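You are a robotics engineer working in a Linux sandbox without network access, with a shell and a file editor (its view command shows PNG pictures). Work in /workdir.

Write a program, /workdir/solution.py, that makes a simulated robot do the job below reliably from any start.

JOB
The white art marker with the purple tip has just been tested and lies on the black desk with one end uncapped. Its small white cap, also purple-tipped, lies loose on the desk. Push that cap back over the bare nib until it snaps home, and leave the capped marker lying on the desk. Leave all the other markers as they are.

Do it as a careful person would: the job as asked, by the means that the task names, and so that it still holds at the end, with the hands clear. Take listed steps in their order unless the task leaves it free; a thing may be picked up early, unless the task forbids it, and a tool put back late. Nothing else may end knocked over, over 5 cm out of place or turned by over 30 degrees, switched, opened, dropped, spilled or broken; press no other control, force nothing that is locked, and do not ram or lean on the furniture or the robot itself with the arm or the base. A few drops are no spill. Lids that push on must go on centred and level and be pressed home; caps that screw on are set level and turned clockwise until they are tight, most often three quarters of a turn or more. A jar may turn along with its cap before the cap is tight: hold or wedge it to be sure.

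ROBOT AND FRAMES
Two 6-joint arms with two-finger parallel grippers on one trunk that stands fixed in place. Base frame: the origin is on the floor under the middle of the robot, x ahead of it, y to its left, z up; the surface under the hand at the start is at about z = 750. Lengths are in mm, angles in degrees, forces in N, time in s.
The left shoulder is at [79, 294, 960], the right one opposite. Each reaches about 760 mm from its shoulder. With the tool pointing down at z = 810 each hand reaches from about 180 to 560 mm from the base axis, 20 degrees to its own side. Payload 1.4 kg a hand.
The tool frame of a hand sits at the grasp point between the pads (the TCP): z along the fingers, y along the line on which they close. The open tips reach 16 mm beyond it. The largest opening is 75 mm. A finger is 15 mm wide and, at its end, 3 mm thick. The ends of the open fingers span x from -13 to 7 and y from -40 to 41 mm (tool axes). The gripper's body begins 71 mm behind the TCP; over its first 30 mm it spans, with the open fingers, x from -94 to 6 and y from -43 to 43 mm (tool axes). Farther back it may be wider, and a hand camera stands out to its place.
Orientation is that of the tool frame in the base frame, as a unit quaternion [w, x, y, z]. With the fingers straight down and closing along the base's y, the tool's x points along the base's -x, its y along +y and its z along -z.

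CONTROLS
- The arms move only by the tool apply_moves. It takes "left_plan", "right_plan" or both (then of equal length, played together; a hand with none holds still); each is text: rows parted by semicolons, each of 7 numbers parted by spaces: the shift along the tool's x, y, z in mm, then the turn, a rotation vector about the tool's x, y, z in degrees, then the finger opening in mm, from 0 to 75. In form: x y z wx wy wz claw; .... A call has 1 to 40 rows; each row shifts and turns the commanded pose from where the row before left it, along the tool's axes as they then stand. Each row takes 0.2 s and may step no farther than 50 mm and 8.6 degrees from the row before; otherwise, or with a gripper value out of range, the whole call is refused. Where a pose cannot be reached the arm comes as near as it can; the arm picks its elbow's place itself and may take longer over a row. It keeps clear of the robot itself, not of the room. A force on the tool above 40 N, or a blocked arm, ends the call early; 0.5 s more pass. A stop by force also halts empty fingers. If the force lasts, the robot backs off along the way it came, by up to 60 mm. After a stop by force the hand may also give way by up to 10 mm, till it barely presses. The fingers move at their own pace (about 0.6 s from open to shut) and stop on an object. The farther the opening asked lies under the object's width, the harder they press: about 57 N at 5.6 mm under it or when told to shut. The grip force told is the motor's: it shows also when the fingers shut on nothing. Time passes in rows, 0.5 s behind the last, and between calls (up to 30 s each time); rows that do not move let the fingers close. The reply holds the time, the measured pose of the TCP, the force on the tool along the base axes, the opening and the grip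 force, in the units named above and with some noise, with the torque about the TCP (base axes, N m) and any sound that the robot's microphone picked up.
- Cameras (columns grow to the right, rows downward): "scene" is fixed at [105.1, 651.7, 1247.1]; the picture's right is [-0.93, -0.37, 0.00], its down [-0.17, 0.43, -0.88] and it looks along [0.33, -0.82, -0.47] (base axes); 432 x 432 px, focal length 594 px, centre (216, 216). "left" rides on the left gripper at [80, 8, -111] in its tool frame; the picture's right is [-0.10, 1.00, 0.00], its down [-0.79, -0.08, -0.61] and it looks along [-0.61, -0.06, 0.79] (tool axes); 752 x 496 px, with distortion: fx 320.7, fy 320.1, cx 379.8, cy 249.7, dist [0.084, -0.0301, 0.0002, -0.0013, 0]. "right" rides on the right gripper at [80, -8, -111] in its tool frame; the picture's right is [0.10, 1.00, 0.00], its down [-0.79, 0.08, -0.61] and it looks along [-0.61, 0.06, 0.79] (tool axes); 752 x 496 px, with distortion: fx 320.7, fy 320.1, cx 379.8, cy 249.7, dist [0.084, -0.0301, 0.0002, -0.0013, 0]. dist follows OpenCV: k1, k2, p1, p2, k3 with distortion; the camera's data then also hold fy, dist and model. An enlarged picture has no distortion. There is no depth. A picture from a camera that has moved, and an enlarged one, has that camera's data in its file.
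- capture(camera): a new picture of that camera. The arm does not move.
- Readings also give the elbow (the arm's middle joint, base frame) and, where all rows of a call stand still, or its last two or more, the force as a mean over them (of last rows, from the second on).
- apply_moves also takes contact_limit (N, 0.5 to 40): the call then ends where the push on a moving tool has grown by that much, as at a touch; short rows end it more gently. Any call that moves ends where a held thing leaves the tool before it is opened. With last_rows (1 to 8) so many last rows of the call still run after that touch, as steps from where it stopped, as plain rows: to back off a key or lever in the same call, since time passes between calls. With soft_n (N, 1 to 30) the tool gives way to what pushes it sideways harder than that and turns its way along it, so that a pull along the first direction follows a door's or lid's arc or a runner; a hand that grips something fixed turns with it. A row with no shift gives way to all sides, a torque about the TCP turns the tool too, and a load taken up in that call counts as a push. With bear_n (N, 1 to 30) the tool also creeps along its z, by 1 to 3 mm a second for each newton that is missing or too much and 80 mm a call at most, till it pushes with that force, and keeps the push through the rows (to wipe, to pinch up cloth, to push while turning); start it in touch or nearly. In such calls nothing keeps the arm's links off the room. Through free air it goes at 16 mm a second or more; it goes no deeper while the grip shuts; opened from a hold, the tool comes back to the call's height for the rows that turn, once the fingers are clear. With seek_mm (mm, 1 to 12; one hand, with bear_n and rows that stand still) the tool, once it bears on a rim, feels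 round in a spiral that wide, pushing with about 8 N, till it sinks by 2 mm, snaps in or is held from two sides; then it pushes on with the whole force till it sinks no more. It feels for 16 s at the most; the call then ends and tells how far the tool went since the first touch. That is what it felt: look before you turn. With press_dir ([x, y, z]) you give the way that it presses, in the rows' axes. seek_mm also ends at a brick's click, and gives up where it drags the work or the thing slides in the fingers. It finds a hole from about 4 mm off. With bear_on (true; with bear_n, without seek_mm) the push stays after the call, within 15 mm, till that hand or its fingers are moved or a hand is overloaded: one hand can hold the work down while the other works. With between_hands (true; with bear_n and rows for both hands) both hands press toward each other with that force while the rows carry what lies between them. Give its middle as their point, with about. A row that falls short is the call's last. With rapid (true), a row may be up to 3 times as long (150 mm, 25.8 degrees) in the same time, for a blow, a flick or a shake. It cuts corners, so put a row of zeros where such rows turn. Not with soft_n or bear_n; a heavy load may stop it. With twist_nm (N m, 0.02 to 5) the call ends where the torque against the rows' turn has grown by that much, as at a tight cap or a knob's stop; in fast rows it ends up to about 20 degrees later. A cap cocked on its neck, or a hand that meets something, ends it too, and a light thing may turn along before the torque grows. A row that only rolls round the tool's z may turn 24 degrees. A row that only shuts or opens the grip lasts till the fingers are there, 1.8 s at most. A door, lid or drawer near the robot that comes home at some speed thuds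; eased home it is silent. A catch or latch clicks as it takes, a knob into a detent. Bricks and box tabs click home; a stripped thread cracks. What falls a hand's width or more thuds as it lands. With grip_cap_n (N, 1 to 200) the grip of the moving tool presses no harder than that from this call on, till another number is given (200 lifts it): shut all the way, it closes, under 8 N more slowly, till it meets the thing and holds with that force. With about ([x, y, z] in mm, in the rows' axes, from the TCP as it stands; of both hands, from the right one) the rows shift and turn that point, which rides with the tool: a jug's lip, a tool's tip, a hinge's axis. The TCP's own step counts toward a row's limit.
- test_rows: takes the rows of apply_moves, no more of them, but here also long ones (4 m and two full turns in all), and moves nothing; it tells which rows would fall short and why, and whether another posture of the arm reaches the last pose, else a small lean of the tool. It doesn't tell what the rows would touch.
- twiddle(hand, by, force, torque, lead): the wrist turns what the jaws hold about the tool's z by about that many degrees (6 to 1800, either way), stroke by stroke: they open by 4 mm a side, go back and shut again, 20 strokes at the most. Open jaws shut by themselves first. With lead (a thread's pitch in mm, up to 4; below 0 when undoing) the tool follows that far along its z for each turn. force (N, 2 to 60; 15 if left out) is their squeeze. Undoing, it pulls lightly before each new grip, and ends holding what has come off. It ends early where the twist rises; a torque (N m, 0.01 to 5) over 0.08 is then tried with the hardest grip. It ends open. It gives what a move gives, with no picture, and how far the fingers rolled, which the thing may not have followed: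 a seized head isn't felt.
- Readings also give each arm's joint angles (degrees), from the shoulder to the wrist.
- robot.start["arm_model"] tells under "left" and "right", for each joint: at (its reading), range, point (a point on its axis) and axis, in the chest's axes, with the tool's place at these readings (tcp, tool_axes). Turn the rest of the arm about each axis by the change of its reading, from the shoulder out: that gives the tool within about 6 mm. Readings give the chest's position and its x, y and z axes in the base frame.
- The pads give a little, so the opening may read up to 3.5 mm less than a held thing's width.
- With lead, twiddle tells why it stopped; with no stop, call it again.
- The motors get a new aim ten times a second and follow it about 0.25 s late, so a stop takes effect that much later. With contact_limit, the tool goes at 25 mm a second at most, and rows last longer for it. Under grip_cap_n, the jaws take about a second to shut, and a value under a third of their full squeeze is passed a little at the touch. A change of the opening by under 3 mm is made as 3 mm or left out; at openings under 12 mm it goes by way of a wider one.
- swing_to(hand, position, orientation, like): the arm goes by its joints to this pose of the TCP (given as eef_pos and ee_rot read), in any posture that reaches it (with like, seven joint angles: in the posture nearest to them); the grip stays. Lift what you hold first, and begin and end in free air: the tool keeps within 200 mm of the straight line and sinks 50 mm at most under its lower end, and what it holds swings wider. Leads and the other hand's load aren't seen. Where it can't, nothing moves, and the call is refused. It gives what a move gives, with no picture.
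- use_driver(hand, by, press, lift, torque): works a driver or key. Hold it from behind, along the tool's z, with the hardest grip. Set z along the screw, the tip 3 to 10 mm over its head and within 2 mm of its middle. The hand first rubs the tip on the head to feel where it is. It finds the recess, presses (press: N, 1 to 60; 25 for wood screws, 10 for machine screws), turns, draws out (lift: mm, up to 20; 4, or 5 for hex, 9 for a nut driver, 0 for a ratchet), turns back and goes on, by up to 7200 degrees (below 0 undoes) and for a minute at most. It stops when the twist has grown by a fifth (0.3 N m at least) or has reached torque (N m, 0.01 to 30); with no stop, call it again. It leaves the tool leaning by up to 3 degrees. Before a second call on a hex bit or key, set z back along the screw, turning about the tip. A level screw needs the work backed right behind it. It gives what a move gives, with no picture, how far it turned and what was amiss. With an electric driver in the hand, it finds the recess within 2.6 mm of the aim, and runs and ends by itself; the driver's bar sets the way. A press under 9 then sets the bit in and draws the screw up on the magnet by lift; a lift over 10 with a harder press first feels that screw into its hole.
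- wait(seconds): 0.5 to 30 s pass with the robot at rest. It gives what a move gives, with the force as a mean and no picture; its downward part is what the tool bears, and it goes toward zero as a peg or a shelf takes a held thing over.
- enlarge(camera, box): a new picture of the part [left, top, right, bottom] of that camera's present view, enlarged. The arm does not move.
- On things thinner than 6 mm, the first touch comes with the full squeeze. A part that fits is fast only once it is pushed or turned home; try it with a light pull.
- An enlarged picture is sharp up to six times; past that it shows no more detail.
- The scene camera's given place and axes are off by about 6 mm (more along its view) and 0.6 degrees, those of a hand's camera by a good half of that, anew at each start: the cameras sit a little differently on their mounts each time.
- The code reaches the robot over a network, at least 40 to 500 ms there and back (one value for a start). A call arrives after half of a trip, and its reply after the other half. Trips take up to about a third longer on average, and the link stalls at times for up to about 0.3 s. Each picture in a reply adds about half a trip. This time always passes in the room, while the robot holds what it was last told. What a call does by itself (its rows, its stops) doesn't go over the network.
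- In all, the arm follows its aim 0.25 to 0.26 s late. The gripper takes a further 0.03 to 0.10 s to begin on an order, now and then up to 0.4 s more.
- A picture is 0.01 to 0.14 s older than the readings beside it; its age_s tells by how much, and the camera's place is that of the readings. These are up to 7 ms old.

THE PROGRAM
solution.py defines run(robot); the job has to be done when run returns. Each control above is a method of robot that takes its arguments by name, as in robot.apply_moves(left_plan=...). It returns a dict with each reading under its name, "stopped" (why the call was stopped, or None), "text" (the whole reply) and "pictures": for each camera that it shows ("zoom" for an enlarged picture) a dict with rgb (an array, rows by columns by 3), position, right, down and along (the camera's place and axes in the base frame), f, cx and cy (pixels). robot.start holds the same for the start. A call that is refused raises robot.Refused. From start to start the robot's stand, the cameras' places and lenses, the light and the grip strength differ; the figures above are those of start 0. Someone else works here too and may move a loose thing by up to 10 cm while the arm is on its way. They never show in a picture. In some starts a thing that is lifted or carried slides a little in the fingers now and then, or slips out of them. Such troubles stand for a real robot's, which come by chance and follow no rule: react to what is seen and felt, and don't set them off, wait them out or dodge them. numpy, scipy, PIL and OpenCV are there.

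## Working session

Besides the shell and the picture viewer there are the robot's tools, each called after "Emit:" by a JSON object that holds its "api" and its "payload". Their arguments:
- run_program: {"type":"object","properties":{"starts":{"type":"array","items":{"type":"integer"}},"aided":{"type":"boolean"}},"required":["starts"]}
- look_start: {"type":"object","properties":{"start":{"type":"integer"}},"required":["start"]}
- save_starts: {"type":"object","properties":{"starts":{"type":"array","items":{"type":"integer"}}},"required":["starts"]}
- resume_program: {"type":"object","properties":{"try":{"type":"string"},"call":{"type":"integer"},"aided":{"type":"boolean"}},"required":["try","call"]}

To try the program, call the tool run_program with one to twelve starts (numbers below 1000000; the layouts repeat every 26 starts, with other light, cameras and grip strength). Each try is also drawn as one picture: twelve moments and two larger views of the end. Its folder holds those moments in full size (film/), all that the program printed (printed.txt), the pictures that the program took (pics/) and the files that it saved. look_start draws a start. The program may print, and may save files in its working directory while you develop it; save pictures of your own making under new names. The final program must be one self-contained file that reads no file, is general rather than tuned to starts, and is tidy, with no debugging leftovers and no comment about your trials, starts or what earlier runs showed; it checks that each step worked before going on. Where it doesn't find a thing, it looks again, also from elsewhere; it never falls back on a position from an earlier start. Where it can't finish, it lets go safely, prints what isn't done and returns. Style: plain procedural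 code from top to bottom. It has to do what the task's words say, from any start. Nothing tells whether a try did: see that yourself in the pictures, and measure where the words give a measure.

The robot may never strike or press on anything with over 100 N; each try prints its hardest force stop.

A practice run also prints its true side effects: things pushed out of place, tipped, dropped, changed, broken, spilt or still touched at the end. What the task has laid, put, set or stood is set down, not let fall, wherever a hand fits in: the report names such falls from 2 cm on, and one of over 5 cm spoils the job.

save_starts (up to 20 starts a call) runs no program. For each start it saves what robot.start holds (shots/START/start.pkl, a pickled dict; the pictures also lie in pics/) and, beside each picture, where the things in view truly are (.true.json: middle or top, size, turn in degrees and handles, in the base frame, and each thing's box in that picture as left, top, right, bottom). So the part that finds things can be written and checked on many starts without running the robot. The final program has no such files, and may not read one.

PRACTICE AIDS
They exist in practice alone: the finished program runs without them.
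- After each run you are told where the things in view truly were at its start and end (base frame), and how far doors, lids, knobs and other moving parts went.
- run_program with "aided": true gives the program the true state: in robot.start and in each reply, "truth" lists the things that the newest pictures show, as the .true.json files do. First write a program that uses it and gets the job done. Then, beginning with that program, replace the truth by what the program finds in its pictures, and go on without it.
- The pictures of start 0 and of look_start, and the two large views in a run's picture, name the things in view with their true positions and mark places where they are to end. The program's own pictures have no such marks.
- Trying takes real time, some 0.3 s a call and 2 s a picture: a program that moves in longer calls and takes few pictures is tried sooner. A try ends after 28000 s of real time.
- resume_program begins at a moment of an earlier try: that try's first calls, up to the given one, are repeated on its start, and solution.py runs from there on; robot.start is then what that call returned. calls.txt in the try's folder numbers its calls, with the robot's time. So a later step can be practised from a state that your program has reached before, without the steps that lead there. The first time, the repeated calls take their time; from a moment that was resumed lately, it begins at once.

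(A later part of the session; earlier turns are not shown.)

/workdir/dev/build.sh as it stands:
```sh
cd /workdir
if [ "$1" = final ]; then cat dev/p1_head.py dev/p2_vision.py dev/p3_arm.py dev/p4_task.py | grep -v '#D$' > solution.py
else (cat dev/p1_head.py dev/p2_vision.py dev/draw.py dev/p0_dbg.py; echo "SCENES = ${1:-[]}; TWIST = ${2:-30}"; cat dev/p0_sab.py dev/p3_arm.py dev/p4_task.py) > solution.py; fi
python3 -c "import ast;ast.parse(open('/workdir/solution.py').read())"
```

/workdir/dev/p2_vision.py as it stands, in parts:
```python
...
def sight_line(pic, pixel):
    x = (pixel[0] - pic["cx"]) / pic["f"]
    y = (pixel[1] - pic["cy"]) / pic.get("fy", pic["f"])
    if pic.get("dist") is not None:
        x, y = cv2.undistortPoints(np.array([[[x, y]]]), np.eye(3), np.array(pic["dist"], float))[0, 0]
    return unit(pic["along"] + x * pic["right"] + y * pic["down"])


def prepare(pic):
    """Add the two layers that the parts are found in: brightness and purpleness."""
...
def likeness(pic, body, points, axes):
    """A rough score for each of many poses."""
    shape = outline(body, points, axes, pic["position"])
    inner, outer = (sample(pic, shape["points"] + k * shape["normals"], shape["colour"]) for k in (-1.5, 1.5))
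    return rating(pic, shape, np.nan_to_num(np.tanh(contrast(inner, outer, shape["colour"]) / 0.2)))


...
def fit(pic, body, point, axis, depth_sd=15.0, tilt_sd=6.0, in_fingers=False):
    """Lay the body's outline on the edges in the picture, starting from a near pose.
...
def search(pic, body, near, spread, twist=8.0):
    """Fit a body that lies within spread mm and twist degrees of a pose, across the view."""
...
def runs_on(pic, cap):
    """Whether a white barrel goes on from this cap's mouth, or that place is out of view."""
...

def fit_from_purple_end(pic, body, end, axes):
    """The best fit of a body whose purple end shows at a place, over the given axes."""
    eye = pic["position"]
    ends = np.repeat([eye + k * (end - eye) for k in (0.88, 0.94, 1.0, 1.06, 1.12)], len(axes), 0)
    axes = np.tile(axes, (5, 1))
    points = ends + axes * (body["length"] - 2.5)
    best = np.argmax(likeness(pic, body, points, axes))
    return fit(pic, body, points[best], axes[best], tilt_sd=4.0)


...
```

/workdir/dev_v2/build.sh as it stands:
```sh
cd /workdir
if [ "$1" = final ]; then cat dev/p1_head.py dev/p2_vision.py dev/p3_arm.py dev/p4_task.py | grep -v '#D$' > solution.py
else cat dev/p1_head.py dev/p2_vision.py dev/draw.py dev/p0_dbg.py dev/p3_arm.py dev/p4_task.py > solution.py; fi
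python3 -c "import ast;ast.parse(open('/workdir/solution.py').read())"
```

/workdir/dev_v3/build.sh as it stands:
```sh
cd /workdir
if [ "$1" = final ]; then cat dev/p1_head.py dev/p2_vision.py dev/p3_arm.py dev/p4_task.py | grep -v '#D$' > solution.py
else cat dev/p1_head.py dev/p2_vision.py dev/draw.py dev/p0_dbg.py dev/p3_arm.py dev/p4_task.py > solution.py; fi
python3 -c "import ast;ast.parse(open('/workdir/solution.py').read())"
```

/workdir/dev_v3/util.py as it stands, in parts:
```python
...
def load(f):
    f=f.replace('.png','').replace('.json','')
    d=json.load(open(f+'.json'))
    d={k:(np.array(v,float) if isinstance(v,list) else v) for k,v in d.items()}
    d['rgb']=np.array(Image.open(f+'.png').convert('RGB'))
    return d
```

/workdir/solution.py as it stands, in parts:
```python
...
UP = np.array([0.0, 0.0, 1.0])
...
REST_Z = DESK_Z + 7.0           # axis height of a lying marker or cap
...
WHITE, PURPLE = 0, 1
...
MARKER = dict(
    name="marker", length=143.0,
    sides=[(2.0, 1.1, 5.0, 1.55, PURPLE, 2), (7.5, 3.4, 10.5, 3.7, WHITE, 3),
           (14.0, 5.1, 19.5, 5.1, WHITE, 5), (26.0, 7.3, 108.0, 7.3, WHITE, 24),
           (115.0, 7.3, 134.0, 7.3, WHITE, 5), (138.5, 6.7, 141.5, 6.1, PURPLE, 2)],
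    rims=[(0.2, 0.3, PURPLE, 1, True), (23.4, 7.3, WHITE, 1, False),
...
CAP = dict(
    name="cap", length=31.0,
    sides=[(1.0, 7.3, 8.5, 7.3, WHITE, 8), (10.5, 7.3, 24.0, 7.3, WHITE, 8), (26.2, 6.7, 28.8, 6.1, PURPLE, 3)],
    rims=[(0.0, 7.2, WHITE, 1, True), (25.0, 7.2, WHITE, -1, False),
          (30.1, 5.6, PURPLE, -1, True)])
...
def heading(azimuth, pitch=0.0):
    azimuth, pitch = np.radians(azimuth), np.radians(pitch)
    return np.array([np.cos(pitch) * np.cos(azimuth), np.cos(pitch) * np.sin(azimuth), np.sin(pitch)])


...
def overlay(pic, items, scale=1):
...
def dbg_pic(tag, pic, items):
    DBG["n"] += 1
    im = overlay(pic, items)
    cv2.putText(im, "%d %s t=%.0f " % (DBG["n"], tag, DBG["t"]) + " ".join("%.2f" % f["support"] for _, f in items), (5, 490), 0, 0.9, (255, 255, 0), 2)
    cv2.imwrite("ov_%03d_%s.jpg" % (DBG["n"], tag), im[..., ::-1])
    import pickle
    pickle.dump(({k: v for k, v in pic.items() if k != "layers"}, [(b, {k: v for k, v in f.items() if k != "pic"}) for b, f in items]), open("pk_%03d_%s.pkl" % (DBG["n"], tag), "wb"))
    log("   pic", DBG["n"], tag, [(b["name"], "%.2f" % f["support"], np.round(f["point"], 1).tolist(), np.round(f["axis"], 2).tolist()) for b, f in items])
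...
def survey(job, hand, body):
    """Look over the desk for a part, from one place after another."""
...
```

Emit:
{"api": "run_program", "payload": {"starts": [1001,20502,73003,150004,333305,471106,640007,905008]}}

```text
start 1001: the program ran to its end; ended at 187 s after 116 calls; force stops 0; side effects: none; picture: runs/013_start1001/film.png
truly, at the start (base frame, mm): purple-tipped art marker middle [400.0, 80.0, 757.0], turned -90.0 degrees; fine end cap middle [380.0, -40.0, 765.0], turned -90.0 degrees; chisel end cap middle [340.0, 80.0, 757.0], turned 90.0 degrees; spare paper sheet middle [575.0, -201.0, 750.0], its own corners [[473.0, -50.0, 750.0], [468.0, -347.0, 750.0], [678.0, -351.0, 750.0], [683.0, -54.0, 750.0]], 100% lying open; paper sheet middle [578.0, -198.0, 750.0], its own corners [[473.0, -50.0, 750.0], [473.0, -347.0, 752.0], [683.0, -346.0, 752.0], [683.0, -49.0, 750.0]], 100% lying open; chisel end cap middle [700.0, -88.0, 757.0], turned 94.0 degrees; chisel end cap middle [700.0, -104.0, 757.0], turned 94.0 degrees; chisel end cap middle [700.0, -120.0, 757.0], turned 94.0 degrees; chisel end cap middle [701.0, -136.0, 757.0], turned 93.0 degrees; chisel end cap middle [699.0, -56.0, 757.0], turned 94.0 degrees
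truly, at the end (base frame, mm): purple-tipped art marker middle [400.0, 79.0, 757.0], turned -90.0 degrees; chisel end cap middle [340.0, 79.0, 757.0], turned 90.0 degrees; spare paper sheet middle [575.0, -201.0, 750.0], its own corners [[473.0, -50.0, 750.0], [468.0, -347.0, 750.0], [678.0, -351.0, 750.0], [683.0, -54.0, 750.0]], 100% lying open; fine end cap middle [460.0, 79.0, 757.0], turned -90.0 degrees; paper sheet middle [578.0, -198.0, 750.0], its own corners [[473.0, -50.0, 750.0], [473.0, -347.0, 752.0], [683.0, -346.0, 752.0], [683.0, -49.0, 750.0]], 100% lying open; front pen pot middle [580.0, -478.0, 807.0], turned -55.0 degrees; small whiteboard middle [595.0, 512.0, 754.0], turned -87.0 degrees; back pen pot middle [677.0, -458.0, 807.0], turned -70.0 degrees; chisel end cap middle [700.0, -296.0, 757.0], turned 91.0 degrees; chisel end cap middle [700.0, -280.0, 757.0], turned 91.0 degrees; chisel end cap middle [700.0, -264.0, 757.0], turned 91.0 degrees; chisel end cap middle [701.0, -248.0, 757.0], turned 91.0 degrees; chisel end cap middle [702.0, -232.0, 757.0], turned 91.0 degrees; marker cap middle [703.0, -481.0, 868.0], turned -90.0 degrees; red-capped Inkwold pocket-clip whiteboard marker middle [749.0, -329.0, 758.0], turned -89.0 degrees; blue-capped Inkwold pocket-clip whiteboard marker middle [754.0, -311.0, 758.0], turned -89.0 degrees
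The cap is home and the marker lies on the desk.

start 20502: the program ran to its end; ended at 202 s after 116 calls; force stops 0; side effects: none; picture: runs/013_start20502/film.png
truly, at the start (base frame, mm): purple-tipped art marker middle [350.0, 80.0, 757.0], turned -90.0 degrees; chisel end cap middle [290.0, 80.0, 757.0], turned 90.0 degrees; fine end cap middle [330.0, -40.0, 765.0], turned -90.0 degrees; spare paper sheet middle [525.0, -201.0, 750.0], its own corners [[423.0, -50.0, 750.0], [418.0, -347.0, 750.0], [628.0, -351.0, 750.0], [633.0, -54.0, 750.0]], 100% lying open; paper sheet middle [528.0, -198.0, 750.0], its own corners [[423.0, -50.0, 750.0], [423.0, -347.0, 752.0], [633.0, -346.0, 752.0], [633.0, -49.0, 750.0]], 100% lying open; chisel end cap middle [650.0, -120.0, 757.0], turned 94.0 degrees; chisel end cap middle [650.0, -104.0, 757.0], turned 94.0 degrees; chisel end cap middle [650.0, -88.0, 757.0], turned 94.0 degrees; chisel end cap middle [651.0, -136.0, 757.0], turned 93.0 degrees; chisel end cap middle [651.0, -152.0, 757.0], turned 92.0 degrees; chisel end cap middle [649.0, -56.0, 757.0], turned 94.0 degrees; chisel end cap middle [651.0, -168.0, 757.0], turned 92.0 degrees; chisel end cap middle [654.0, -184.0, 757.0], turned 92.0 degrees; chisel end cap middle [651.0, -200.0, 757.0], turned 92.0 degrees; chisel end cap middle [652.0, -216.0, 757.0], turned 92.0 degrees; chisel end cap middle [652.0, -232.0, 757.0], turned 91.0 degrees
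truly, at the end (base frame, mm): purple-tipped art marker middle [348.0, 80.0, 757.0], turned -90.0 degrees; spare paper sheet middle [525.0, -201.0, 750.0], its own corners [[423.0, -50.0, 750.0], [418.0, -347.0, 750.0], [628.0, -351.0, 750.0], [633.0, -54.0, 750.0]], 100% lying open; paper sheet middle [528.0, -198.0, 750.0], its own corners [[423.0, -50.0, 750.0], [423.0, -347.0, 752.0], [633.0, -346.0, 752.0], [633.0, -49.0, 750.0]], 100% lying open; front pen pot middle [530.0, -478.0, 807.0], turned -55.0 degrees; chisel end cap middle [288.0, 81.0, 757.0], turned 90.0 degrees; fine end cap middle [408.0, 80.0, 757.0], turned -90.0 degrees; small whiteboard middle [545.0, 512.0, 754.0], turned -87.0 degrees; back pen pot middle [627.0, -458.0, 807.0], turned -70.0 degrees; chisel end cap middle [650.0, -296.0, 757.0], turned 91.0 degrees; chisel end cap middle [650.0, -280.0, 757.0], turned 91.0 degrees; chisel end cap middle [650.0, -264.0, 757.0], turned 91.0 degrees; chisel end cap middle [651.0, -248.0, 757.0], turned 91.0 degrees; chisel end cap middle [652.0, -232.0, 757.0], turned 91.0 degrees; red-capped Inkwold pocket-clip whiteboard marker middle [699.0, -329.0, 758.0], turned -89.0 degrees; blue-capped Inkwold pocket-clip whiteboard marker middle [704.0, -311.0, 758.0], turned -89.0 degrees; black-capped Inkwold pocket-clip whiteboard marker middle [704.0, -346.0, 758.0], turned -89.0 degrees
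The cap is home and the marker lies on the desk.

start 73003: the program ran to its end; ended at 179 s after 118 calls; force stops 0; side effects: none; picture: runs/013_start73003/film.png
truly, at the start (base frame, mm): purple-tipped art marker middle [400.0, 80.0, 757.0], turned -90.0 degrees; fine end cap middle [380.0, -40.0, 765.0], turned -90.0 degrees; chisel end cap middle [340.0, 80.0, 757.0], turned 90.0 degrees; spare paper sheet middle [575.0, -200.0, 750.0], its own corners [[473.0, -50.0, 750.0], [468.0, -347.0, 750.0], [678.0, -351.0, 750.0], [683.0, -54.0, 750.0]], 100% lying open; paper sheet middle [578.0, -198.0, 750.0], its own corners [[473.0, -50.0, 750.0], [474.0, -347.0, 752.0], [683.0, -346.0, 752.0], [683.0, -49.0, 750.0]], 100% lying open; chisel end cap middle [700.0, -88.0, 757.0], turned 94.0 degrees; chisel end cap middle [700.0, -104.0, 757.0], turned 94.0 degrees; chisel end cap middle [700.0, -120.0, 757.0], turned 94.0 degrees; chisel end cap middle [701.0, -136.0, 757.0], turned 93.0 degrees; chisel end cap middle [699.0, -56.0, 757.0], turned 94.0 degrees; chisel end cap middle [701.0, -152.0, 757.0], turned 92.0 degrees; chisel end cap middle [701.0, -248.0, 757.0], turned 91.0 degrees; chisel end cap middle [700.0, -264.0, 757.0], turned 91.0 degrees
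truly, at the end (base frame, mm): purple-tipped art marker middle [399.0, 81.0, 757.0], turned -90.0 degrees; chisel end cap middle [339.0, 81.0, 757.0], turned 90.0 degrees; fine end cap middle [459.0, 81.0, 757.0], turned -90.0 degrees; spare paper sheet middle [575.0, -200.0, 750.0], its own corners [[473.0, -50.0, 750.0], [468.0, -347.0, 750.0], [678.0, -351.0, 750.0], [683.0, -54.0, 750.0]], 100% lying open; paper sheet middle [578.0, -198.0, 750.0], its own corners [[473.0, -50.0, 750.0], [474.0, -347.0, 752.0], [683.0, -346.0, 752.0], [683.0, -49.0, 750.0]], 100% lying open; front pen pot middle [580.0, -478.0, 807.0], turned -55.0 degrees; small whiteboard middle [595.0, 512.0, 754.0], turned -87.0 degrees; back pen pot middle [678.0, -457.0, 807.0], turned -70.0 degrees; chisel end cap middle [700.0, -296.0, 757.0], turned 91.0 degrees; chisel end cap middle [700.0, -280.0, 757.0], turned 91.0 degrees; chisel end cap middle [700.0, -264.0, 757.0], turned 91.0 degrees; chisel end cap middle [701.0, -248.0, 757.0], turned 91.0 degrees; chisel end cap middle [702.0, -232.0, 757.0], turned 91.0 degrees; chisel end cap middle [703.0, -216.0, 757.0], turned 92.0 degrees; chisel end cap middle [701.0, -200.0, 757.0], turned 92.0 degrees; marker cap middle [703.0, -481.0, 868.0], turned -90.0 degrees
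The cap is home and the marker lies on the desk.

start 150004: the program ran to its end; ended at 179 s after 119 calls; force stops 0; side effects: none; picture: runs/013_start150004/film.png
truly, at the start (base frame, mm): purple-tipped art marker middle [400.0, 80.0, 757.0], turned -90.0 degrees; chisel end cap middle [340.0, 80.0, 757.0], turned 90.0 degrees; fine end cap middle [380.0, -40.0, 765.0], turned -90.0 degrees; spare paper sheet middle [575.0, -201.0, 750.0], its own corners [[473.0, -50.0, 750.0], [468.0, -347.0, 750.0], [678.0, -351.0, 750.0], [683.0, -54.0, 750.0]], 100% lying open; paper sheet middle [578.0, -198.0, 750.0], its own corners [[473.0, -50.0, 750.0], [473.0, -347.0, 752.0], [683.0, -346.0, 752.0], [683.0, -49.0, 750.0]], 100% lying open; chisel end cap middle [700.0, -120.0, 757.0], turned 94.0 degrees; chisel end cap middle [700.0, -104.0, 757.0], turned 94.0 degrees; chisel end cap middle [700.0, -88.0, 757.0], turned 94.0 degrees; chisel end cap middle [701.0, -136.0, 757.0], turned 93.0 degrees; chisel end cap middle [701.0, -152.0, 757.0], turned 92.0 degrees; chisel end cap middle [699.0, -56.0, 757.0], turned 94.0 degrees; chisel end cap middle [701.0, -168.0, 757.0], turned 92.0 degrees; small whiteboard middle [595.0, 512.0, 754.0], turned -87.0 degrees; chisel end cap middle [704.0, -184.0, 757.0], turned 92.0 degrees; chisel end cap middle [701.0, -200.0, 757.0], turned 92.0 degrees; chisel end cap middle [702.0, -216.0, 757.0], turned 92.0 degrees
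truly, at the end (base frame, mm): purple-tipped art marker middle [400.0, 81.0, 757.0], turned -89.0 degrees; chisel end cap middle [340.0, 80.0, 757.0], turned 91.0 degrees; fine end cap middle [461.0, 82.0, 757.0], turned -89.0 degrees; spare paper sheet middle [575.0, -201.0, 750.0], its own corners [[473.0, -50.0, 750.0], [468.0, -347.0, 750.0], [678.0, -351.0, 750.0], [683.0, -54.0, 750.0]], 100% lying open; paper sheet middle [578.0, -198.0, 750.0], its own corners [[473.0, -50.0, 750.0], [473.0, -347.0, 752.0], [683.0, -346.0, 752.0], [683.0, -49.0, 750.0]], 100% lying open; front pen pot middle [580.0, -478.0, 807.0], turned -55.0 degrees; small whiteboard middle [595.0, 512.0, 754.0], turned -87.0 degrees; back pen pot middle [677.0, -458.0, 807.0], turned -70.0 degrees; navy-capped Dolmiska whiteboard marker middle [678.0, -473.0, 816.0], turned -90.0 degrees; chisel end cap middle [700.0, -296.0, 757.0], turned 91.0 degrees; chisel end cap middle [700.0, -280.0, 757.0], turned 91.0 degrees; marker cap middle [703.0, -481.0, 868.0], turned -90.0 degrees; red-capped Inkwold pocket-clip whiteboard marker middle [749.0, -329.0, 758.0], turned -89.0 degrees; blue-capped Inkwold pocket-clip whiteboard marker middle [754.0, -311.0, 758.0], turned -89.0 degrees; black-capped Inkwold pocket-clip whiteboard marker middle [754.0, -346.0, 758.0], turned -89.0 degrees; chisel end cap middle [700.0, -88.0, 757.0], turned 94.0 degrees
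The cap is home and the marker lies on the desk.

start 333305: the program ran to its end; ended at 195 s after 117 calls; force stops 0; side effects: none; picture: runs/013_start333305/film.png
truly, at the start (base frame, mm): purple-tipped art marker middle [350.0, 80.0, 757.0], turned -90.0 degrees; fine end cap middle [330.0, -40.0, 765.0], turned -90.0 degrees; spare paper sheet middle [525.0, -201.0, 750.0], its own corners [[423.0, -50.0, 750.0], [418.0, -347.0, 750.0], [628.0, -351.0, 750.0], [633.0, -54.0, 750.0]], 100% lying open; paper sheet middle [528.0, -198.0, 750.0], its own corners [[423.0, -50.0, 750.0], [423.0, -347.0, 752.0], [633.0, -346.0, 752.0], [633.0, -49.0, 750.0]], 100% lying open; chisel end cap middle [290.0, 80.0, 757.0], turned 90.0 degrees; chisel end cap middle [651.0, -152.0, 757.0], turned 92.0 degrees; chisel end cap middle [651.0, -136.0, 757.0], turned 93.0 degrees; chisel end cap middle [650.0, -120.0, 757.0], turned 94.0 degrees; chisel end cap middle [651.0, -168.0, 757.0], turned 92.0 degrees; chisel end cap middle [650.0, -104.0, 757.0], turned 94.0 degrees; chisel end cap middle [650.0, -88.0, 757.0], turned 94.0 degrees; chisel end cap middle [651.0, -200.0, 757.0], turned 92.0 degrees; chisel end cap middle [654.0, -184.0, 757.0], turned 92.0 degrees; chisel end cap middle [652.0, -216.0, 757.0], turned 92.0 degrees; chisel end cap middle [649.0, -56.0, 757.0], turned 94.0 degrees; chisel end cap middle [652.0, -232.0, 757.0], turned 91.0 degrees
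truly, at the end (base frame, mm): purple-tipped art marker middle [348.0, 81.0, 757.0], turned -90.0 degrees; spare paper sheet middle [525.0, -201.0, 750.0], its own corners [[423.0, -50.0, 750.0], [418.0, -347.0, 750.0], [628.0, -351.0, 750.0], [633.0, -54.0, 750.0]], 100% lying open; paper sheet middle [528.0, -198.0, 750.0], its own corners [[423.0, -50.0, 750.0], [423.0, -347.0, 752.0], [633.0, -346.0, 752.0], [633.0, -49.0, 750.0]], 100% lying open; front pen pot middle [530.0, -478.0, 807.0], turned -55.0 degrees; fine end cap middle [408.0, 81.0, 757.0], turned -90.0 degrees; chisel end cap middle [288.0, 81.0, 757.0], turned 90.0 degrees; small whiteboard middle [545.0, 512.0, 754.0], turned -87.0 degrees; back pen pot middle [627.0, -458.0, 807.0], turned -70.0 degrees; navy-capped Dolmiska whiteboard marker middle [628.0, -473.0, 816.0], turned -90.0 degrees; chisel end cap middle [650.0, -296.0, 757.0], turned 91.0 degrees; chisel end cap middle [650.0, -280.0, 757.0], turned 91.0 degrees; chisel end cap middle [650.0, -264.0, 757.0], turned 91.0 degrees; chisel end cap middle [651.0, -248.0, 757.0], turned 91.0 degrees; chisel end cap middle [652.0, -232.0, 757.0], turned 91.0 degrees; chisel end cap middle [652.0, -216.0, 757.0], turned 92.0 degrees; marker cap middle [653.0, -481.0, 868.0], turned -90.0 degrees
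The cap is home and the marker lies on the desk.

start 471106: the program ran to its end; ended at 226 s after 131 calls; force stops 0; side effects: none; picture: runs/013_start471106/film.png
truly, at the start (base frame, mm): purple-tipped art marker middle [350.0, 130.0, 757.0], turned -90.0 degrees; fine end cap middle [330.0, 10.0, 765.0], turned -90.0 degrees; chisel end cap middle [290.0, 130.0, 757.0], turned 90.0 degrees; spare paper sheet middle [525.0, -150.0, 750.0], its own corners [[423.0, 0.0, 750.0], [418.0, -297.0, 750.0], [628.0, -301.0, 750.0], [633.0, -4.0, 750.0]], 100% lying open; paper sheet middle [528.0, -148.0, 750.0], its own corners [[423.0, 0.0, 750.0], [424.0, -297.0, 752.0], [633.0, -296.0, 752.0], [633.0, 1.0, 750.0]], 100% lying open; chisel end cap middle [650.0, -70.0, 757.0], turned 94.0 degrees; chisel end cap middle [650.0, -54.0, 757.0], turned 94.0 degrees; chisel end cap middle [651.0, -86.0, 757.0], turned 93.0 degrees; chisel end cap middle [650.0, -38.0, 757.0], turned 94.0 degrees; chisel end cap middle [651.0, -102.0, 757.0], turned 92.0 degrees; chisel end cap middle [651.0, -118.0, 757.0], turned 92.0 degrees; chisel end cap middle [649.0, -6.0, 757.0], turned 94.0 degrees; chisel end cap middle [654.0, -134.0, 757.0], turned 92.0 degrees; chisel end cap middle [651.0, -150.0, 757.0], turned 92.0 degrees; chisel end cap middle [653.0, -166.0, 757.0], turned 92.0 degrees; chisel end cap middle [652.0, -182.0, 757.0], turned 91.0 degrees
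truly, at the end (base frame, mm): purple-tipped art marker middle [348.0, 129.0, 757.0], turned -90.0 degrees; fine end cap middle [408.0, 129.0, 757.0], turned -90.0 degrees; chisel end cap middle [288.0, 129.0, 757.0], turned 90.0 degrees; front pen pot middle [530.0, -428.0, 807.0], turned -55.0 degrees; spare paper sheet middle [525.0, -150.0, 750.0], its own corners [[423.0, 0.0, 750.0], [418.0, -297.0, 750.0], [628.0, -301.0, 750.0], [633.0, -4.0, 750.0]], 100% lying open; paper sheet middle [528.0, -148.0, 750.0], its own corners [[423.0, 0.0, 750.0], [424.0, -297.0, 752.0], [633.0, -296.0, 752.0], [633.0, 1.0, 750.0]], 100% lying open; back pen pot middle [628.0, -407.0, 807.0], turned -70.0 degrees; chisel end cap middle [650.0, -246.0, 757.0], turned 91.0 degrees; chisel end cap middle [650.0, -230.0, 757.0], turned 91.0 degrees; chisel end cap middle [650.0, -214.0, 757.0], turned 91.0 degrees; small whiteboard middle [545.0, 562.0, 754.0], turned -87.0 degrees; red-capped Inkwold pocket-clip whiteboard marker middle [699.0, -278.0, 758.0], turned -89.0 degrees; black-capped Inkwold pocket-clip whiteboard marker middle [704.0, -296.0, 758.0], turned -89.0 degrees; blue-capped Inkwold pocket-clip whiteboard marker middle [704.0, -261.0, 758.0], turned -89.0 degrees; board eraser middle [720.0, 460.0, 763.0], turned -80.0 degrees; marker cap middle [750.0, -277.0, 759.0], turned -89.0 degrees
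The cap is home and the marker lies on the desk.

start 640007: the program ran to its end; ended at 181 s after 116 calls; force stops 0; side effects: none; picture: runs/013_start640007/film.png
truly, at the start (base frame, mm): purple-tipped art marker middle [400.0, 80.0, 757.0], turned -90.0 degrees; chisel end cap middle [340.0, 80.0, 757.0], turned 90.0 degrees; fine end cap middle [380.0, -40.0, 765.0], turned -90.0 degrees; spare paper sheet middle [575.0, -201.0, 750.0], its own corners [[473.0, -50.0, 750.0], [468.0, -347.0, 750.0], [678.0, -351.0, 750.0], [683.0, -54.0, 750.0]], 100% lying open; paper sheet middle [578.0, -198.0, 750.0], its own corners [[473.0, -50.0, 750.0], [473.0, -347.0, 752.0], [683.0, -346.0, 752.0], [683.0, -49.0, 750.0]], 100% lying open
truly, at the end (base frame, mm): purple-tipped art marker middle [399.0, 77.0, 757.0], turned -90.0 degrees; chisel end cap middle [339.0, 77.0, 757.0], turned 90.0 degrees; spare paper sheet middle [575.0, -201.0, 750.0], its own corners [[473.0, -50.0, 750.0], [468.0, -347.0, 750.0], [678.0, -351.0, 750.0], [683.0, -54.0, 750.0]], 100% lying open; fine end cap middle [459.0, 77.0, 757.0], turned -90.0 degrees; paper sheet middle [578.0, -198.0, 750.0], its own corners [[473.0, -50.0, 750.0], [473.0, -347.0, 752.0], [683.0, -346.0, 752.0], [683.0, -49.0, 750.0]], 100% lying open; front pen pot middle [580.0, -478.0, 807.0], turned -55.0 degrees; small whiteboard middle [595.0, 512.0, 754.0], turned -87.0 degrees; back pen pot middle [677.0, -458.0, 807.0], turned -70.0 degrees; chisel end cap middle [700.0, -296.0, 757.0], turned 91.0 degrees; chisel end cap middle [700.0, -280.0, 757.0], turned 91.0 degrees; chisel end cap middle [700.0, -264.0, 757.0], turned 91.0 degrees; chisel end cap middle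 [701.0, -248.0, 757.0], turned 91.0 degrees; chisel end cap middle [702.0, -232.0, 757.0], turned 91.0 degrees; chisel end cap middle [702.0, -216.0, 757.0], turned 92.0 degrees; red-capped Inkwold pocket-clip whiteboard marker middle [749.0, -329.0, 758.0], turned -89.0 degrees; blue-capped Inkwold pocket-clip whiteboard marker middle [754.0, -311.0, 758.0], turned -89.0 degrees
The cap is home and the marker lies on the desk.

start 905008: the program ran to its end; ended at 189 s after 127 calls; force stops 0; side effects: none; picture: runs/013_start905008/film.png
truly, at the start (base frame, mm): purple-tipped art marker middle [350.0, 130.0, 757.0], turned -90.0 degrees; chisel end cap middle [290.0, 130.0, 757.0], turned 90.0 degrees; fine end cap middle [330.0, 10.0, 765.0], turned -90.0 degrees; spare paper sheet middle [525.0, -151.0, 750.0], its own corners [[423.0, 0.0, 750.0], [418.0, -297.0, 750.0], [628.0, -301.0, 750.0], [633.0, -4.0, 750.0]], 100% lying open; paper sheet middle [528.0, -148.0, 750.0], its own corners [[423.0, 0.0, 750.0], [423.0, -297.0, 752.0], [633.0, -296.0, 752.0], [633.0, 1.0, 750.0]], 100% lying open; small whiteboard middle [545.0, 562.0, 754.0], turned -87.0 degrees; board eraser middle [720.0, 460.0, 763.0], turned -80.0 degrees; chisel end cap middle [650.0, -70.0, 757.0], turned 94.0 degrees; chisel end cap middle [651.0, -86.0, 757.0], turned 93.0 degrees; chisel end cap middle [651.0, -102.0, 757.0], turned 92.0 degrees; chisel end cap middle [650.0, -54.0, 757.0], turned 94.0 degrees; chisel end cap middle [651.0, -118.0, 757.0], turned 92.0 degrees; chisel end cap middle [650.0, -38.0, 757.0], turned 94.0 degrees; chisel end cap middle [649.0, -6.0, 757.0], turned 94.0 degrees
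truly, at the end (base frame, mm): purple-tipped art marker middle [349.0, 129.0, 757.0], turned -90.0 degrees; fine end cap middle [409.0, 129.0, 757.0], turned -90.0 degrees; chisel end cap middle [289.0, 129.0, 757.0], turned 90.0 degrees; front pen pot middle [530.0, -428.0, 807.0], turned -55.0 degrees; spare paper sheet middle [525.0, -151.0, 750.0], its own corners [[423.0, 0.0, 750.0], [418.0, -297.0, 750.0], [628.0, -301.0, 750.0], [633.0, -4.0, 750.0]], 100% lying open; paper sheet middle [528.0, -148.0, 750.0], its own corners [[423.0, 0.0, 750.0], [423.0, -297.0, 752.0], [633.0, -296.0, 752.0], [633.0, 1.0, 750.0]], 100% lying open; navy-capped Dolmiska whiteboard marker middle [628.0, -423.0, 816.0], turned -90.0 degrees; back pen pot middle [627.0, -408.0, 807.0], turned -70.0 degrees; marker cap middle [653.0, -431.0, 868.0], turned -90.0 degrees; chisel end cap middle [650.0, -246.0, 757.0], turned 91.0 degrees; chisel end cap middle [650.0, -230.0, 757.0], turned 91.0 degrees; small whiteboard middle [545.0, 562.0, 754.0], turned -87.0 degrees; chisel end cap middle [650.0, -214.0, 757.0], turned 91.0 degrees; chisel end cap middle [651.0, -198.0, 757.0], turned 91.0 degrees; chisel end cap middle [652.0, -182.0, 757.0], turned 91.0 degrees; chisel end cap middle [653.0, -166.0, 757.0], turned 92.0 degrees
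The cap is home and the marker lies on the desk.
```

```bash
cd /workdir; cp solution.py dev/good_013.py; cp -r dev dev_v4; python3 - <<'E'
p='dev/p2_vision.py'; s=open(p).read()
i=s.index('def fit_from_purple_end')
s=s[:i]+'''def find_cap(pic, spot):
    """The loose cap that lies, or stands on either end, where a spot shows; None if there is none."""
    axes = [-UP, UP] + [heading(azimuth) for azimuth in range(0, 360, 45)]
    fits = [search(pic, CAP, dict(point=spot + axis * CAP["length"] / 2, axis=axis), 16.0, 22.0) for axis in axes]
    fits = [fit(pic, CAP, cap["point"], cap["axis"], tilt_sd=3.0) for cap in fits if not 0.3 < abs(cap["axis"][2]) < 0.92]
    cap = max(fits, key=lambda cap: cap["support"], default=None)
    if cap: dbg_pic("cap", pic, [(CAP, cap)])  #D
    return cap if cap and cap["support"] > 0.65 and not runs_on(pic, cap) else None


def desk_spots(pic, mask, least, most):
    """Where the patches of a mask show on the desk, if in reach and of a size within so many square mm."""
    eye, spots = pic["position"], []
    _, _, stats, centres = cv2.connectedComponentsWithStats(mask.astype(np.uint8))
    for area, centre in zip(stats[1:, cv2.CC_STAT_AREA], centres[1:] + 0.5):
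        ray = sight_line(pic, centre)
        spot = eye + ray * (REST_Z - eye[2]) / min(ray[2], -0.01)
        size = area * ((spot - eye) @ pic["along"] / pic["f"]) ** 2
        if least < size < most and 150 < spot[0] < 610 and -330 < spot[1] < 450:
            spots.append(spot)
    return spots


def find_on_desk(pic, marker_body):
    """The markers with a purple end that a picture shows, best first, and the other spots
    where something purple, or white and small, may be a loose cap."""
    eye, markers, spots = pic["position"], [], []
    flat = np.array([heading(azimuth) for azimuth in np.arange(0, 360, 1.5)])
    for spot in desk_spots(pic, pic["layers"][PURPLE] > 0.13, 22, 700):
        ends = np.repeat([eye + k * (spot - eye) for k in (0.88, 0.94, 1.0, 1.06, 1.12)], len(flat), 0)
        axes = np.tile(flat, (5, 1))
        points = ends + axes * (marker_body["length"] - 2.5)
        best = np.argmax(likeness(pic, marker_body, points, axes))
        marker = fit(pic, marker_body, points[best], axes[best], tilt_sd=4.0)
        if marker["support"] > 0.5:
            markers.append(marker)
        else:
            spots.append(spot)
    grey = pic["layers"][WHITE]
    surroundings = cv2.morphologyEx(grey, cv2.MORPH_OPEN, np.ones((31, 31), np.uint8))
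    spots += [spot for spot in desk_spots(pic, grey > 1.6 * surroundings + 30, 120, 900)
              if all(np.linalg.norm(spot - other) > 20 for other in spots)]
    return sorted(markers, key=lambda found: -found["support"]), spots
'''
open(p,'w').write(s)
E
bash dev/build.sh; cat > /tmp/t_spots.py <<'E'
import sys, pickle, glob, os, time
sys.path.insert(0,'/workdir'); os.chdir('/tmp')
import solution as S
from solution import *
S.dbg_pic=lambda *a: None
for run,n in (('012_start26',9),('012_start27',9),('012_start29',10),('012_start30',14),('013_start1001',2),('013_start905008',2)):
    for fn in sorted(glob.glob('/workdir/runs/%s/pk_*survey.pkl'%run))[:n]:
        pic,items=pickle.load(open(fn,'rb')); pic=prepare(pic)
        m,sp=find_on_desk(pic,MARKER)
        print(fn[18:-11],'eye',pic['position'][:2].round(),['%.2f'%f['support'] for f in m],[p[:2].round().astype(int).tolist() for p in sp])
rng=np.random.default_rng(0)
for fn in ['012_start26/pk_030','012_start27/pk_024','012_start29/pk_024','012_start29/pk_028','012_start30/pk_024','012_start30/pk_056','011_start12/pk_013','011_start18/pk_013','011_start23/pk_015']:
    pic,items=pickle.load(open(glob.glob('/workdir/runs/'+fn+'*')[0],'rb')); pic=prepare(pic); f=items[0][1]
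    if items[0][0]['name']!='cap': continue
    ray=f['point']-15*f['axis']+rng.uniform(-7,7,3)-pic['position']; spot=pic['position']+ray*(757-pic['position'][2])/ray[2]
    t=time.time(); c=find_cap(pic,spot)
    print(fn,'was %.2f'%f['support'],f['axis'],'now',c and ('%.2f'%c['support'],c['point'],c['axis']),'%.1fs'%(time.time()-t))
E
python3 /tmp/t_spots.py
```

```text
start26/pk_001 eye [256. 138.] ['0.83'] [[331, 2]]
start26/pk_012 eye [283. -35.] [] [[337, 40], [433, -249], [436, -111], [573, -249]]
start26/pk_025 eye [284. -34.] [] [[418, -207], [465, 137], [433, -249], [437, -110], [482, 152], [576, -249]]
start26/pk_026 eye [ 349. -111.] [] [[467, 124], [438, -265], [439, 16], [477, 147]]
start26/pk_027 eye [284. -63.] [] [[460, 147], [478, 167]]
start26/pk_028 eye [208. -37.] [] [[430, -248], [435, -179], [500, -245]]
start26/pk_029 eye [ 262. -206.] [] [[475, 135], [447, -67], [447, 19], [493, 166], [521, 20]]
start26/pk_031 eye [330. -67.] [] [[218, 131]]
start26/pk_032 eye [284. -37.] [] [[468, 136], [433, -251], [438, -114], [486, 152], [578, -252]]
start27/pk_001 eye [262. 137.] ['0.77'] [[384, -42], [472, -48], [462, -283], [565, 377]]
start27/pk_013 eye [281. -40.] [] [[385, -24], [488, -298], [483, -146], [541, 433]]
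start27/pk_023 eye [282. -39.] [] [[546, 82], [488, -297], [483, -145], [571, 83], [544, 433]]
start27/pk_026 eye [261. 136.] ['0.83'] [[336, 143], [540, 63], [470, -51], [463, -282], [557, 376], [564, 57]]
start27/pk_028 eye [261. 137.] ['0.76'] [[337, 143], [542, 64], [473, -49], [463, -284], [568, 378], [565, 58]]
start27/pk_035 eye [281. -38.] [] [[546, 83], [486, -296], [482, -144], [571, 83], [538, 433]]
start27/pk_038 eye [262. 137.] ['0.83'] [[336, 141], [541, 63], [471, -48], [463, -283], [562, 376], [564, 57]]
start27/pk_040 eye [261. 137.] ['0.81'] [[337, 141], [541, 64], [473, -49], [464, -285], [566, 377], [565, 58]]
start27/pk_046 eye [282. -39.] [] [[546, 83], [486, -296], [482, -146], [571, 83], [542, 434]]
start29/pk_001 eye [255. 138.] ['0.79'] [[328, -2]]
start29/pk_012 eye [272. -38.] [] [[339, 21], [425, -282], [433, -101], [516, 424]]
start29/pk_021 eye [272. -38.] [] [[426, -283], [434, -101], [522, 31], [515, 423]]
start29/pk_022 eye [ 340. -115.] [] [[425, -287], [436, -5], [517, 27]]
start29/pk_023 eye [280. -71.] [] [[541, 34], [429, 0]]
start29/pk_025 eye [198. -39.] [] [[409, 343], [429, -286], [386, 362], [435, -158], [529, 29], [580, -289]]
start29/pk_026 eye [ 252. -209.] [] [[433, -287], [437, -90], [438, -12], [502, -18], [527, 26]]
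start29/pk_027 eye [331. -74.] [] [[537, 35], [224, 109], [352, 384]]
start29/pk_030 eye [255. 138.] ['0.82'] [[343, 136], [450, -10]]
start29/pk_031 eye [346. 139.] ['0.52'] [[505, 20]]
start30/pk_001 eye [250. 137.] ['0.78'] [[385, -40], [476, -34], [468, -281], [587, 377]]
start30/pk_012 eye [278. -35.] [] [[387, -41], [485, -155]]
start30/pk_021 eye [280. -36.] [] [[485, -156]]
start30/pk_022 eye [ 347. -113.] [] [[544, 354]]
start30/pk_023 eye [282. -64.] [] [[237, 100], [480, -47], [484, 371]]
start30/pk_026 eye [251. 137.] ['0.69'] [[331, 141], [474, -36], [467, -281], [588, 377]]
start30/pk_027 eye [340. 136.] [] [[375, 273], [564, -30]]
start30/pk_028 eye [270.  57.] [] [[185, -298], [465, -37]]
start30/pk_029 eye [276. 297.] ['0.90'] [[490, 411]]
start30/pk_030 eye [196. 106.] ['0.86'] [[238, 115], [331, 145], [466, -119], [462, -275], [583, 382], [596, -262]]
start30/pk_031 eye [379. 277.] ['0.74'] [[577, -275]]
start30/pk_032 eye [251. 137.] ['0.82'] [[331, 141], [477, -32], [468, -282], [593, 377]]
start30/pk_038 eye [281. -35.] [] [[493, -330], [485, -154]]
start30/pk_039 eye [ 345. -112.] [] [[548, 355]]
start1001/pk_001 eye [256. 136.] ['0.81'] [[376, -44], [484, -43], [560, 364]]
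start1001/pk_013 eye [275. -36.] [] [[391, -44], [484, -154]]
start905008/pk_001 eye [255. 140.] ['0.85'] [[330, 1]]
start905008/pk_013 eye [280. -38.] [] [[336, 40], [433, -251], [435, -109], [573, -250]]
012_start26/pk_030 was 0.63 [0.48 0.86 0.18] now None 0.9s
012_start27/pk_024 was 0.87 [ 0.99 -0.11 -0.07] now ('0.88', array([564.77,  75.51, 769.76]), array([ 0.99, -0.12, -0.03])) 0.8s
012_start29/pk_024 was 0.49 [-0.99 -0.13  0.07] now ('0.70', array([506.36,  34.5 , 756.64]), array([-1.  ,  0.03, -0.03])) 0.9s
012_start29/pk_028 was 0.81 [-1.   -0.    0.04] now ('0.83', array([498.01,  31.24, 767.17]), array([-1.  ,  0.02, -0.02])) 0.9s
012_start30/pk_024 was 1.00 [-0.93  0.37 -0.07] now ('1.00', array([212.41, 106.07, 761.71]), array([-0.92,  0.37, -0.08])) 0.9s
012_start30/pk_056 was 0.79 [-1.   -0.07 -0.02] now ('0.94', array([319.87, -59.64, 764.95]), array([-0.99, -0.08, -0.1 ])) 0.9s
011_start12/pk_013 was 0.89 [ 0.04 -0.01 -1.  ] now ('0.92', array([333.56,  14.08, 762.16]), array([ 0.04, -0.01, -1.  ])) 0.8s
011_start18/pk_013 was 0.98 [-0.01 -0.   -1.  ] now ('0.98', array([331.23, -35.83, 752.4 ]), array([ 0.,  0., -1.])) 0.9s
011_start23/pk_015 was 0.86 [-0.03  0.02 -1.  ] now ('0.87', array([326.53, -41.39, 761.61]), array([-0.03,  0.01, -1.  ])) 0.8s
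```

```bash
cd /workdir; python3 - <<'E'
p='dev/p2_vision.py'; s=open(p).read()
old=s[s.index('    surroundings = cv2'):s.index('              if all(np.linalg.norm(spot - other)')]
s=s.replace(old,'''    spots += [spot for spot in desk_spots(pic, grey > 1.5 * np.median(grey) + 30, 120, 900)
''')
open(p,'w').write(s)
E
bash dev/build.sh; cat >> /tmp/t_spots.py <<'E'
pic,items=pickle.load(open(glob.glob('/workdir/runs/012_start26/pk_030*')[0],'rb')); pic=prepare(pic); f=items[0][1]
ray=f['point']-15*f['axis']-pic['position']; spot=pic['position']+ray*(757-pic['position'][2])/ray[2]
for axis in [-UP, UP] + [heading(azimuth) for azimuth in range(0, 360, 45)]:
    c=search(pic, CAP, dict(point=spot + axis * CAP["length"] / 2, axis=axis), 16.0, 22.0); c2=fit(pic, CAP, c["point"], c["axis"], tilt_sd=3.0)
    print(axis,'%.2f %.2f'%(c['support'],c2['support']),c2['point'],c2['axis'],runs_on(pic,c2))
E
python3 /tmp/t_spots.py | grep -v "^01[12]_"
```

```text
start26/pk_001 eye [256. 138.] ['0.83'] [[331, 2]]
start26/pk_012 eye [283. -35.] [] [[337, 40]]
start26/pk_025 eye [284. -34.] [] [[418, -207], [465, 137], [482, 153]]
start26/pk_026 eye [ 349. -111.] [] [[467, 124], [478, 149]]
start26/pk_027 eye [284. -63.] [] [[460, 147], [478, 167]]
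start26/pk_028 eye [208. -37.] [] []
start26/pk_029 eye [ 262. -206.] [] [[475, 135], [493, 168]]
start26/pk_031 eye [330. -67.] [] [[214, 135]]
start26/pk_032 eye [284. -37.] [] [[468, 136], [486, 152]]
start27/pk_001 eye [262. 137.] ['0.77'] [[384, -42]]
start27/pk_013 eye [281. -40.] [] [[385, -24]]
start27/pk_023 eye [282. -39.] [] [[546, 82], [571, 83]]
start27/pk_026 eye [261. 136.] ['0.83'] [[336, 143], [540, 63], [564, 57]]
start27/pk_028 eye [261. 137.] ['0.76'] [[337, 143], [542, 64], [566, 58]]
start27/pk_035 eye [281. -38.] [] [[546, 83], [571, 83]]
start27/pk_038 eye [262. 137.] ['0.83'] [[336, 141], [541, 63], [564, 57]]
start27/pk_040 eye [261. 137.] ['0.81'] [[337, 141], [541, 64], [566, 58]]
start27/pk_046 eye [282. -39.] [] [[546, 83], [571, 83]]
start29/pk_001 eye [255. 138.] ['0.79'] [[328, -2]]
start29/pk_012 eye [272. -38.] [] [[339, 21]]
start29/pk_021 eye [272. -38.] [] [[524, 31]]
start29/pk_022 eye [ 340. -115.] [] [[518, 27]]
start29/pk_023 eye [280. -71.] [] [[541, 34]]
start29/pk_025 eye [198. -39.] [] [[409, 343], [387, 362], [530, 29]]
start29/pk_026 eye [ 252. -209.] [] [[527, 27]]
start29/pk_027 eye [331. -74.] [] [[537, 35], [224, 109], [361, 373], [340, 401]]
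start29/pk_030 eye [255. 138.] ['0.82'] [[343, 136]]
start29/pk_031 eye [346. 139.] ['0.52'] [[506, 20]]
start30/pk_001 eye [250. 137.] ['0.78'] [[385, -40]]
start30/pk_012 eye [278. -35.] [] [[387, -41]]
start30/pk_021 eye [280. -36.] [] []
start30/pk_022 eye [ 347. -113.] [] []
start30/pk_023 eye [282. -64.] [] [[237, 100], [158, 168], [165, 220], [150, 296]]
start30/pk_026 eye [251. 137.] ['0.69'] [[331, 141]]
start30/pk_027 eye [340. 136.] [] [[375, 273]]
start30/pk_028 eye [270.  57.] [] [[174, -104], [166, -118], [173, -146], [155, -174], [180, -220]]
start30/pk_029 eye [276. 297.] ['0.90'] [[338, 144]]
start30/pk_030 eye [196. 106.] ['0.86'] [[238, 115], [331, 145]]
start30/pk_031 eye [379. 277.] ['0.74'] [[371, 248]]
start30/pk_032 eye [251. 137.] ['0.82'] [[331, 141]]
start30/pk_038 eye [281. -35.] [] []
start30/pk_039 eye [ 345. -112.] [] []
start1001/pk_001 eye [256. 136.] ['0.81'] [[376, -44]]
start1001/pk_013 eye [275. -36.] [] [[391, -44]]
start905008/pk_001 eye [255. 140.] ['0.85'] [[330, 1]]
start905008/pk_013 eye [280. -38.] [] [[336, 40]]
[-0. -0. -1.] 0.33 0.37 [488.17 154.97 748.93] [-0.01 -0.11 -0.99] False
[0. 0. 1.] 0.56 0.55 [489.05 158.99 771.56] [-0.04  0.04  1.  ] True
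[1. 0. 0.] 0.22 0.20 [499.14 170.88 765.68] [0.93 0.26 0.28] True
[0.71 0.71 0.  ] 0.36 0.35 [496.   167.12 749.53] [0.59 0.8  0.06] True
[0. 1. 0.] 0.38 0.37 [493.1  169.42 751.92] [0.42 0.89 0.19] False
[-0.71  0.71  0.  ] 0.22 0.28 [459.6  167.58 736.82] [-0.77  0.61 -0.19] True
[-1.  0.  0.] 0.22 0.22 [480.23 154.73 755.92] [-0.97  0.12  0.2 ] False
[-0.71 -0.71  0.  ] 0.33 0.29 [483.63 147.   757.68] [-0.37 -0.93  0.03] False
[-0. -1.  0.] 0.33 0.33 [483.52 148.91 761.08] [-0.5  -0.85 -0.15] False
[ 0.71 -0.71  0.  ] 0.23 0.23 [495.14 155.78 761.69] [ 0.77 -0.63  0.14] False
```

```bash
cd /workdir; cat > /tmp/t_up.py <<'E'
import sys, pickle, glob, os, time
sys.path.insert(0,'/workdir'); os.chdir('/tmp')
from solution import *
pic,items=pickle.load(open(glob.glob('/workdir/runs/012_start26/pk_030*')[0],'rb')); pic=prepare(pic); f=items[0][1]
ray=f['point']-15*f['axis']-pic['position']; ims=[]
for k in (757,770,785):
    spot=pic['position']+ray*(k-pic['position'][2])/ray[2]
    c=search(pic, CAP, dict(point=spot + UP * CAP["length"] / 2, axis=UP), 16.0, 22.0)
    for i in range(4):
        print(k,i,'%.2f'%c['support'],c['point'],c['axis'],c['lobes'])
        c=fit(pic, CAP, c["point"], c["axis"], tilt_sd=3.0)
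    ims.append(overlay(pic,[(CAP,c)])[::1,100:])
print(pic['position'])
cv2.imwrite('/tmp/m.png',np.hstack(ims)[...,::-1])
E
python3 /tmp/t_up.py
```

```text
757 0 0.56 [489.19 159.04 771.17] [-0.04  0.04  1.  ] [ 0.   -0.05 -0.  ]
757 1 0.55 [489.05 158.99 771.56] [-0.04  0.04  1.  ] [ 0.   -0.05 -0.07]
757 2 0.56 [488.93 158.8  771.73] [-0.03  0.05  1.  ] [ 0.   -0.05 -0.06]
757 3 0.56 [488.82 158.6  771.89] [-0.03  0.05  1.  ] [ 0.   -0.05 -0.05]
770 0 0.73 [472.43 133.64 792.06] [-0.01  0.08  1.  ] [ 0.01 -0.12 -0.08]
770 1 0.79 [468.53 127.82 796.63] [-0.01  0.1   1.  ] [ 0.01 -0.15 -0.03]
770 2 0.95 [466.72 125.3  798.73] [-0.01  0.11  0.99] [ 0.01 -0.1   0.  ]
770 3 0.82 [462.36 118.27 804.47] [0.   0.11 0.99] [ 0.02 -0.1   0.05]
785 0 0.81 [461.39 116.49 803.48] [-0.07 -0.02  1.  ] [ 0.02 -0.23  0.05]
785 1 0.81 [459.55 113.5  805.36] [-0.09 -0.04  1.  ] [ 0.02 -0.22  0.05]
785 2 0.81 [458.38 111.57 806.48] [-0.1  -0.06  0.99] [ 0.01 -0.24  0.06]
785 3 0.81 [457.56 110.22 807.25] [-0.11 -0.08  0.99] [ 0.01 -0.24  0.06]
[ 261.97 -206.02 1026.62]
```

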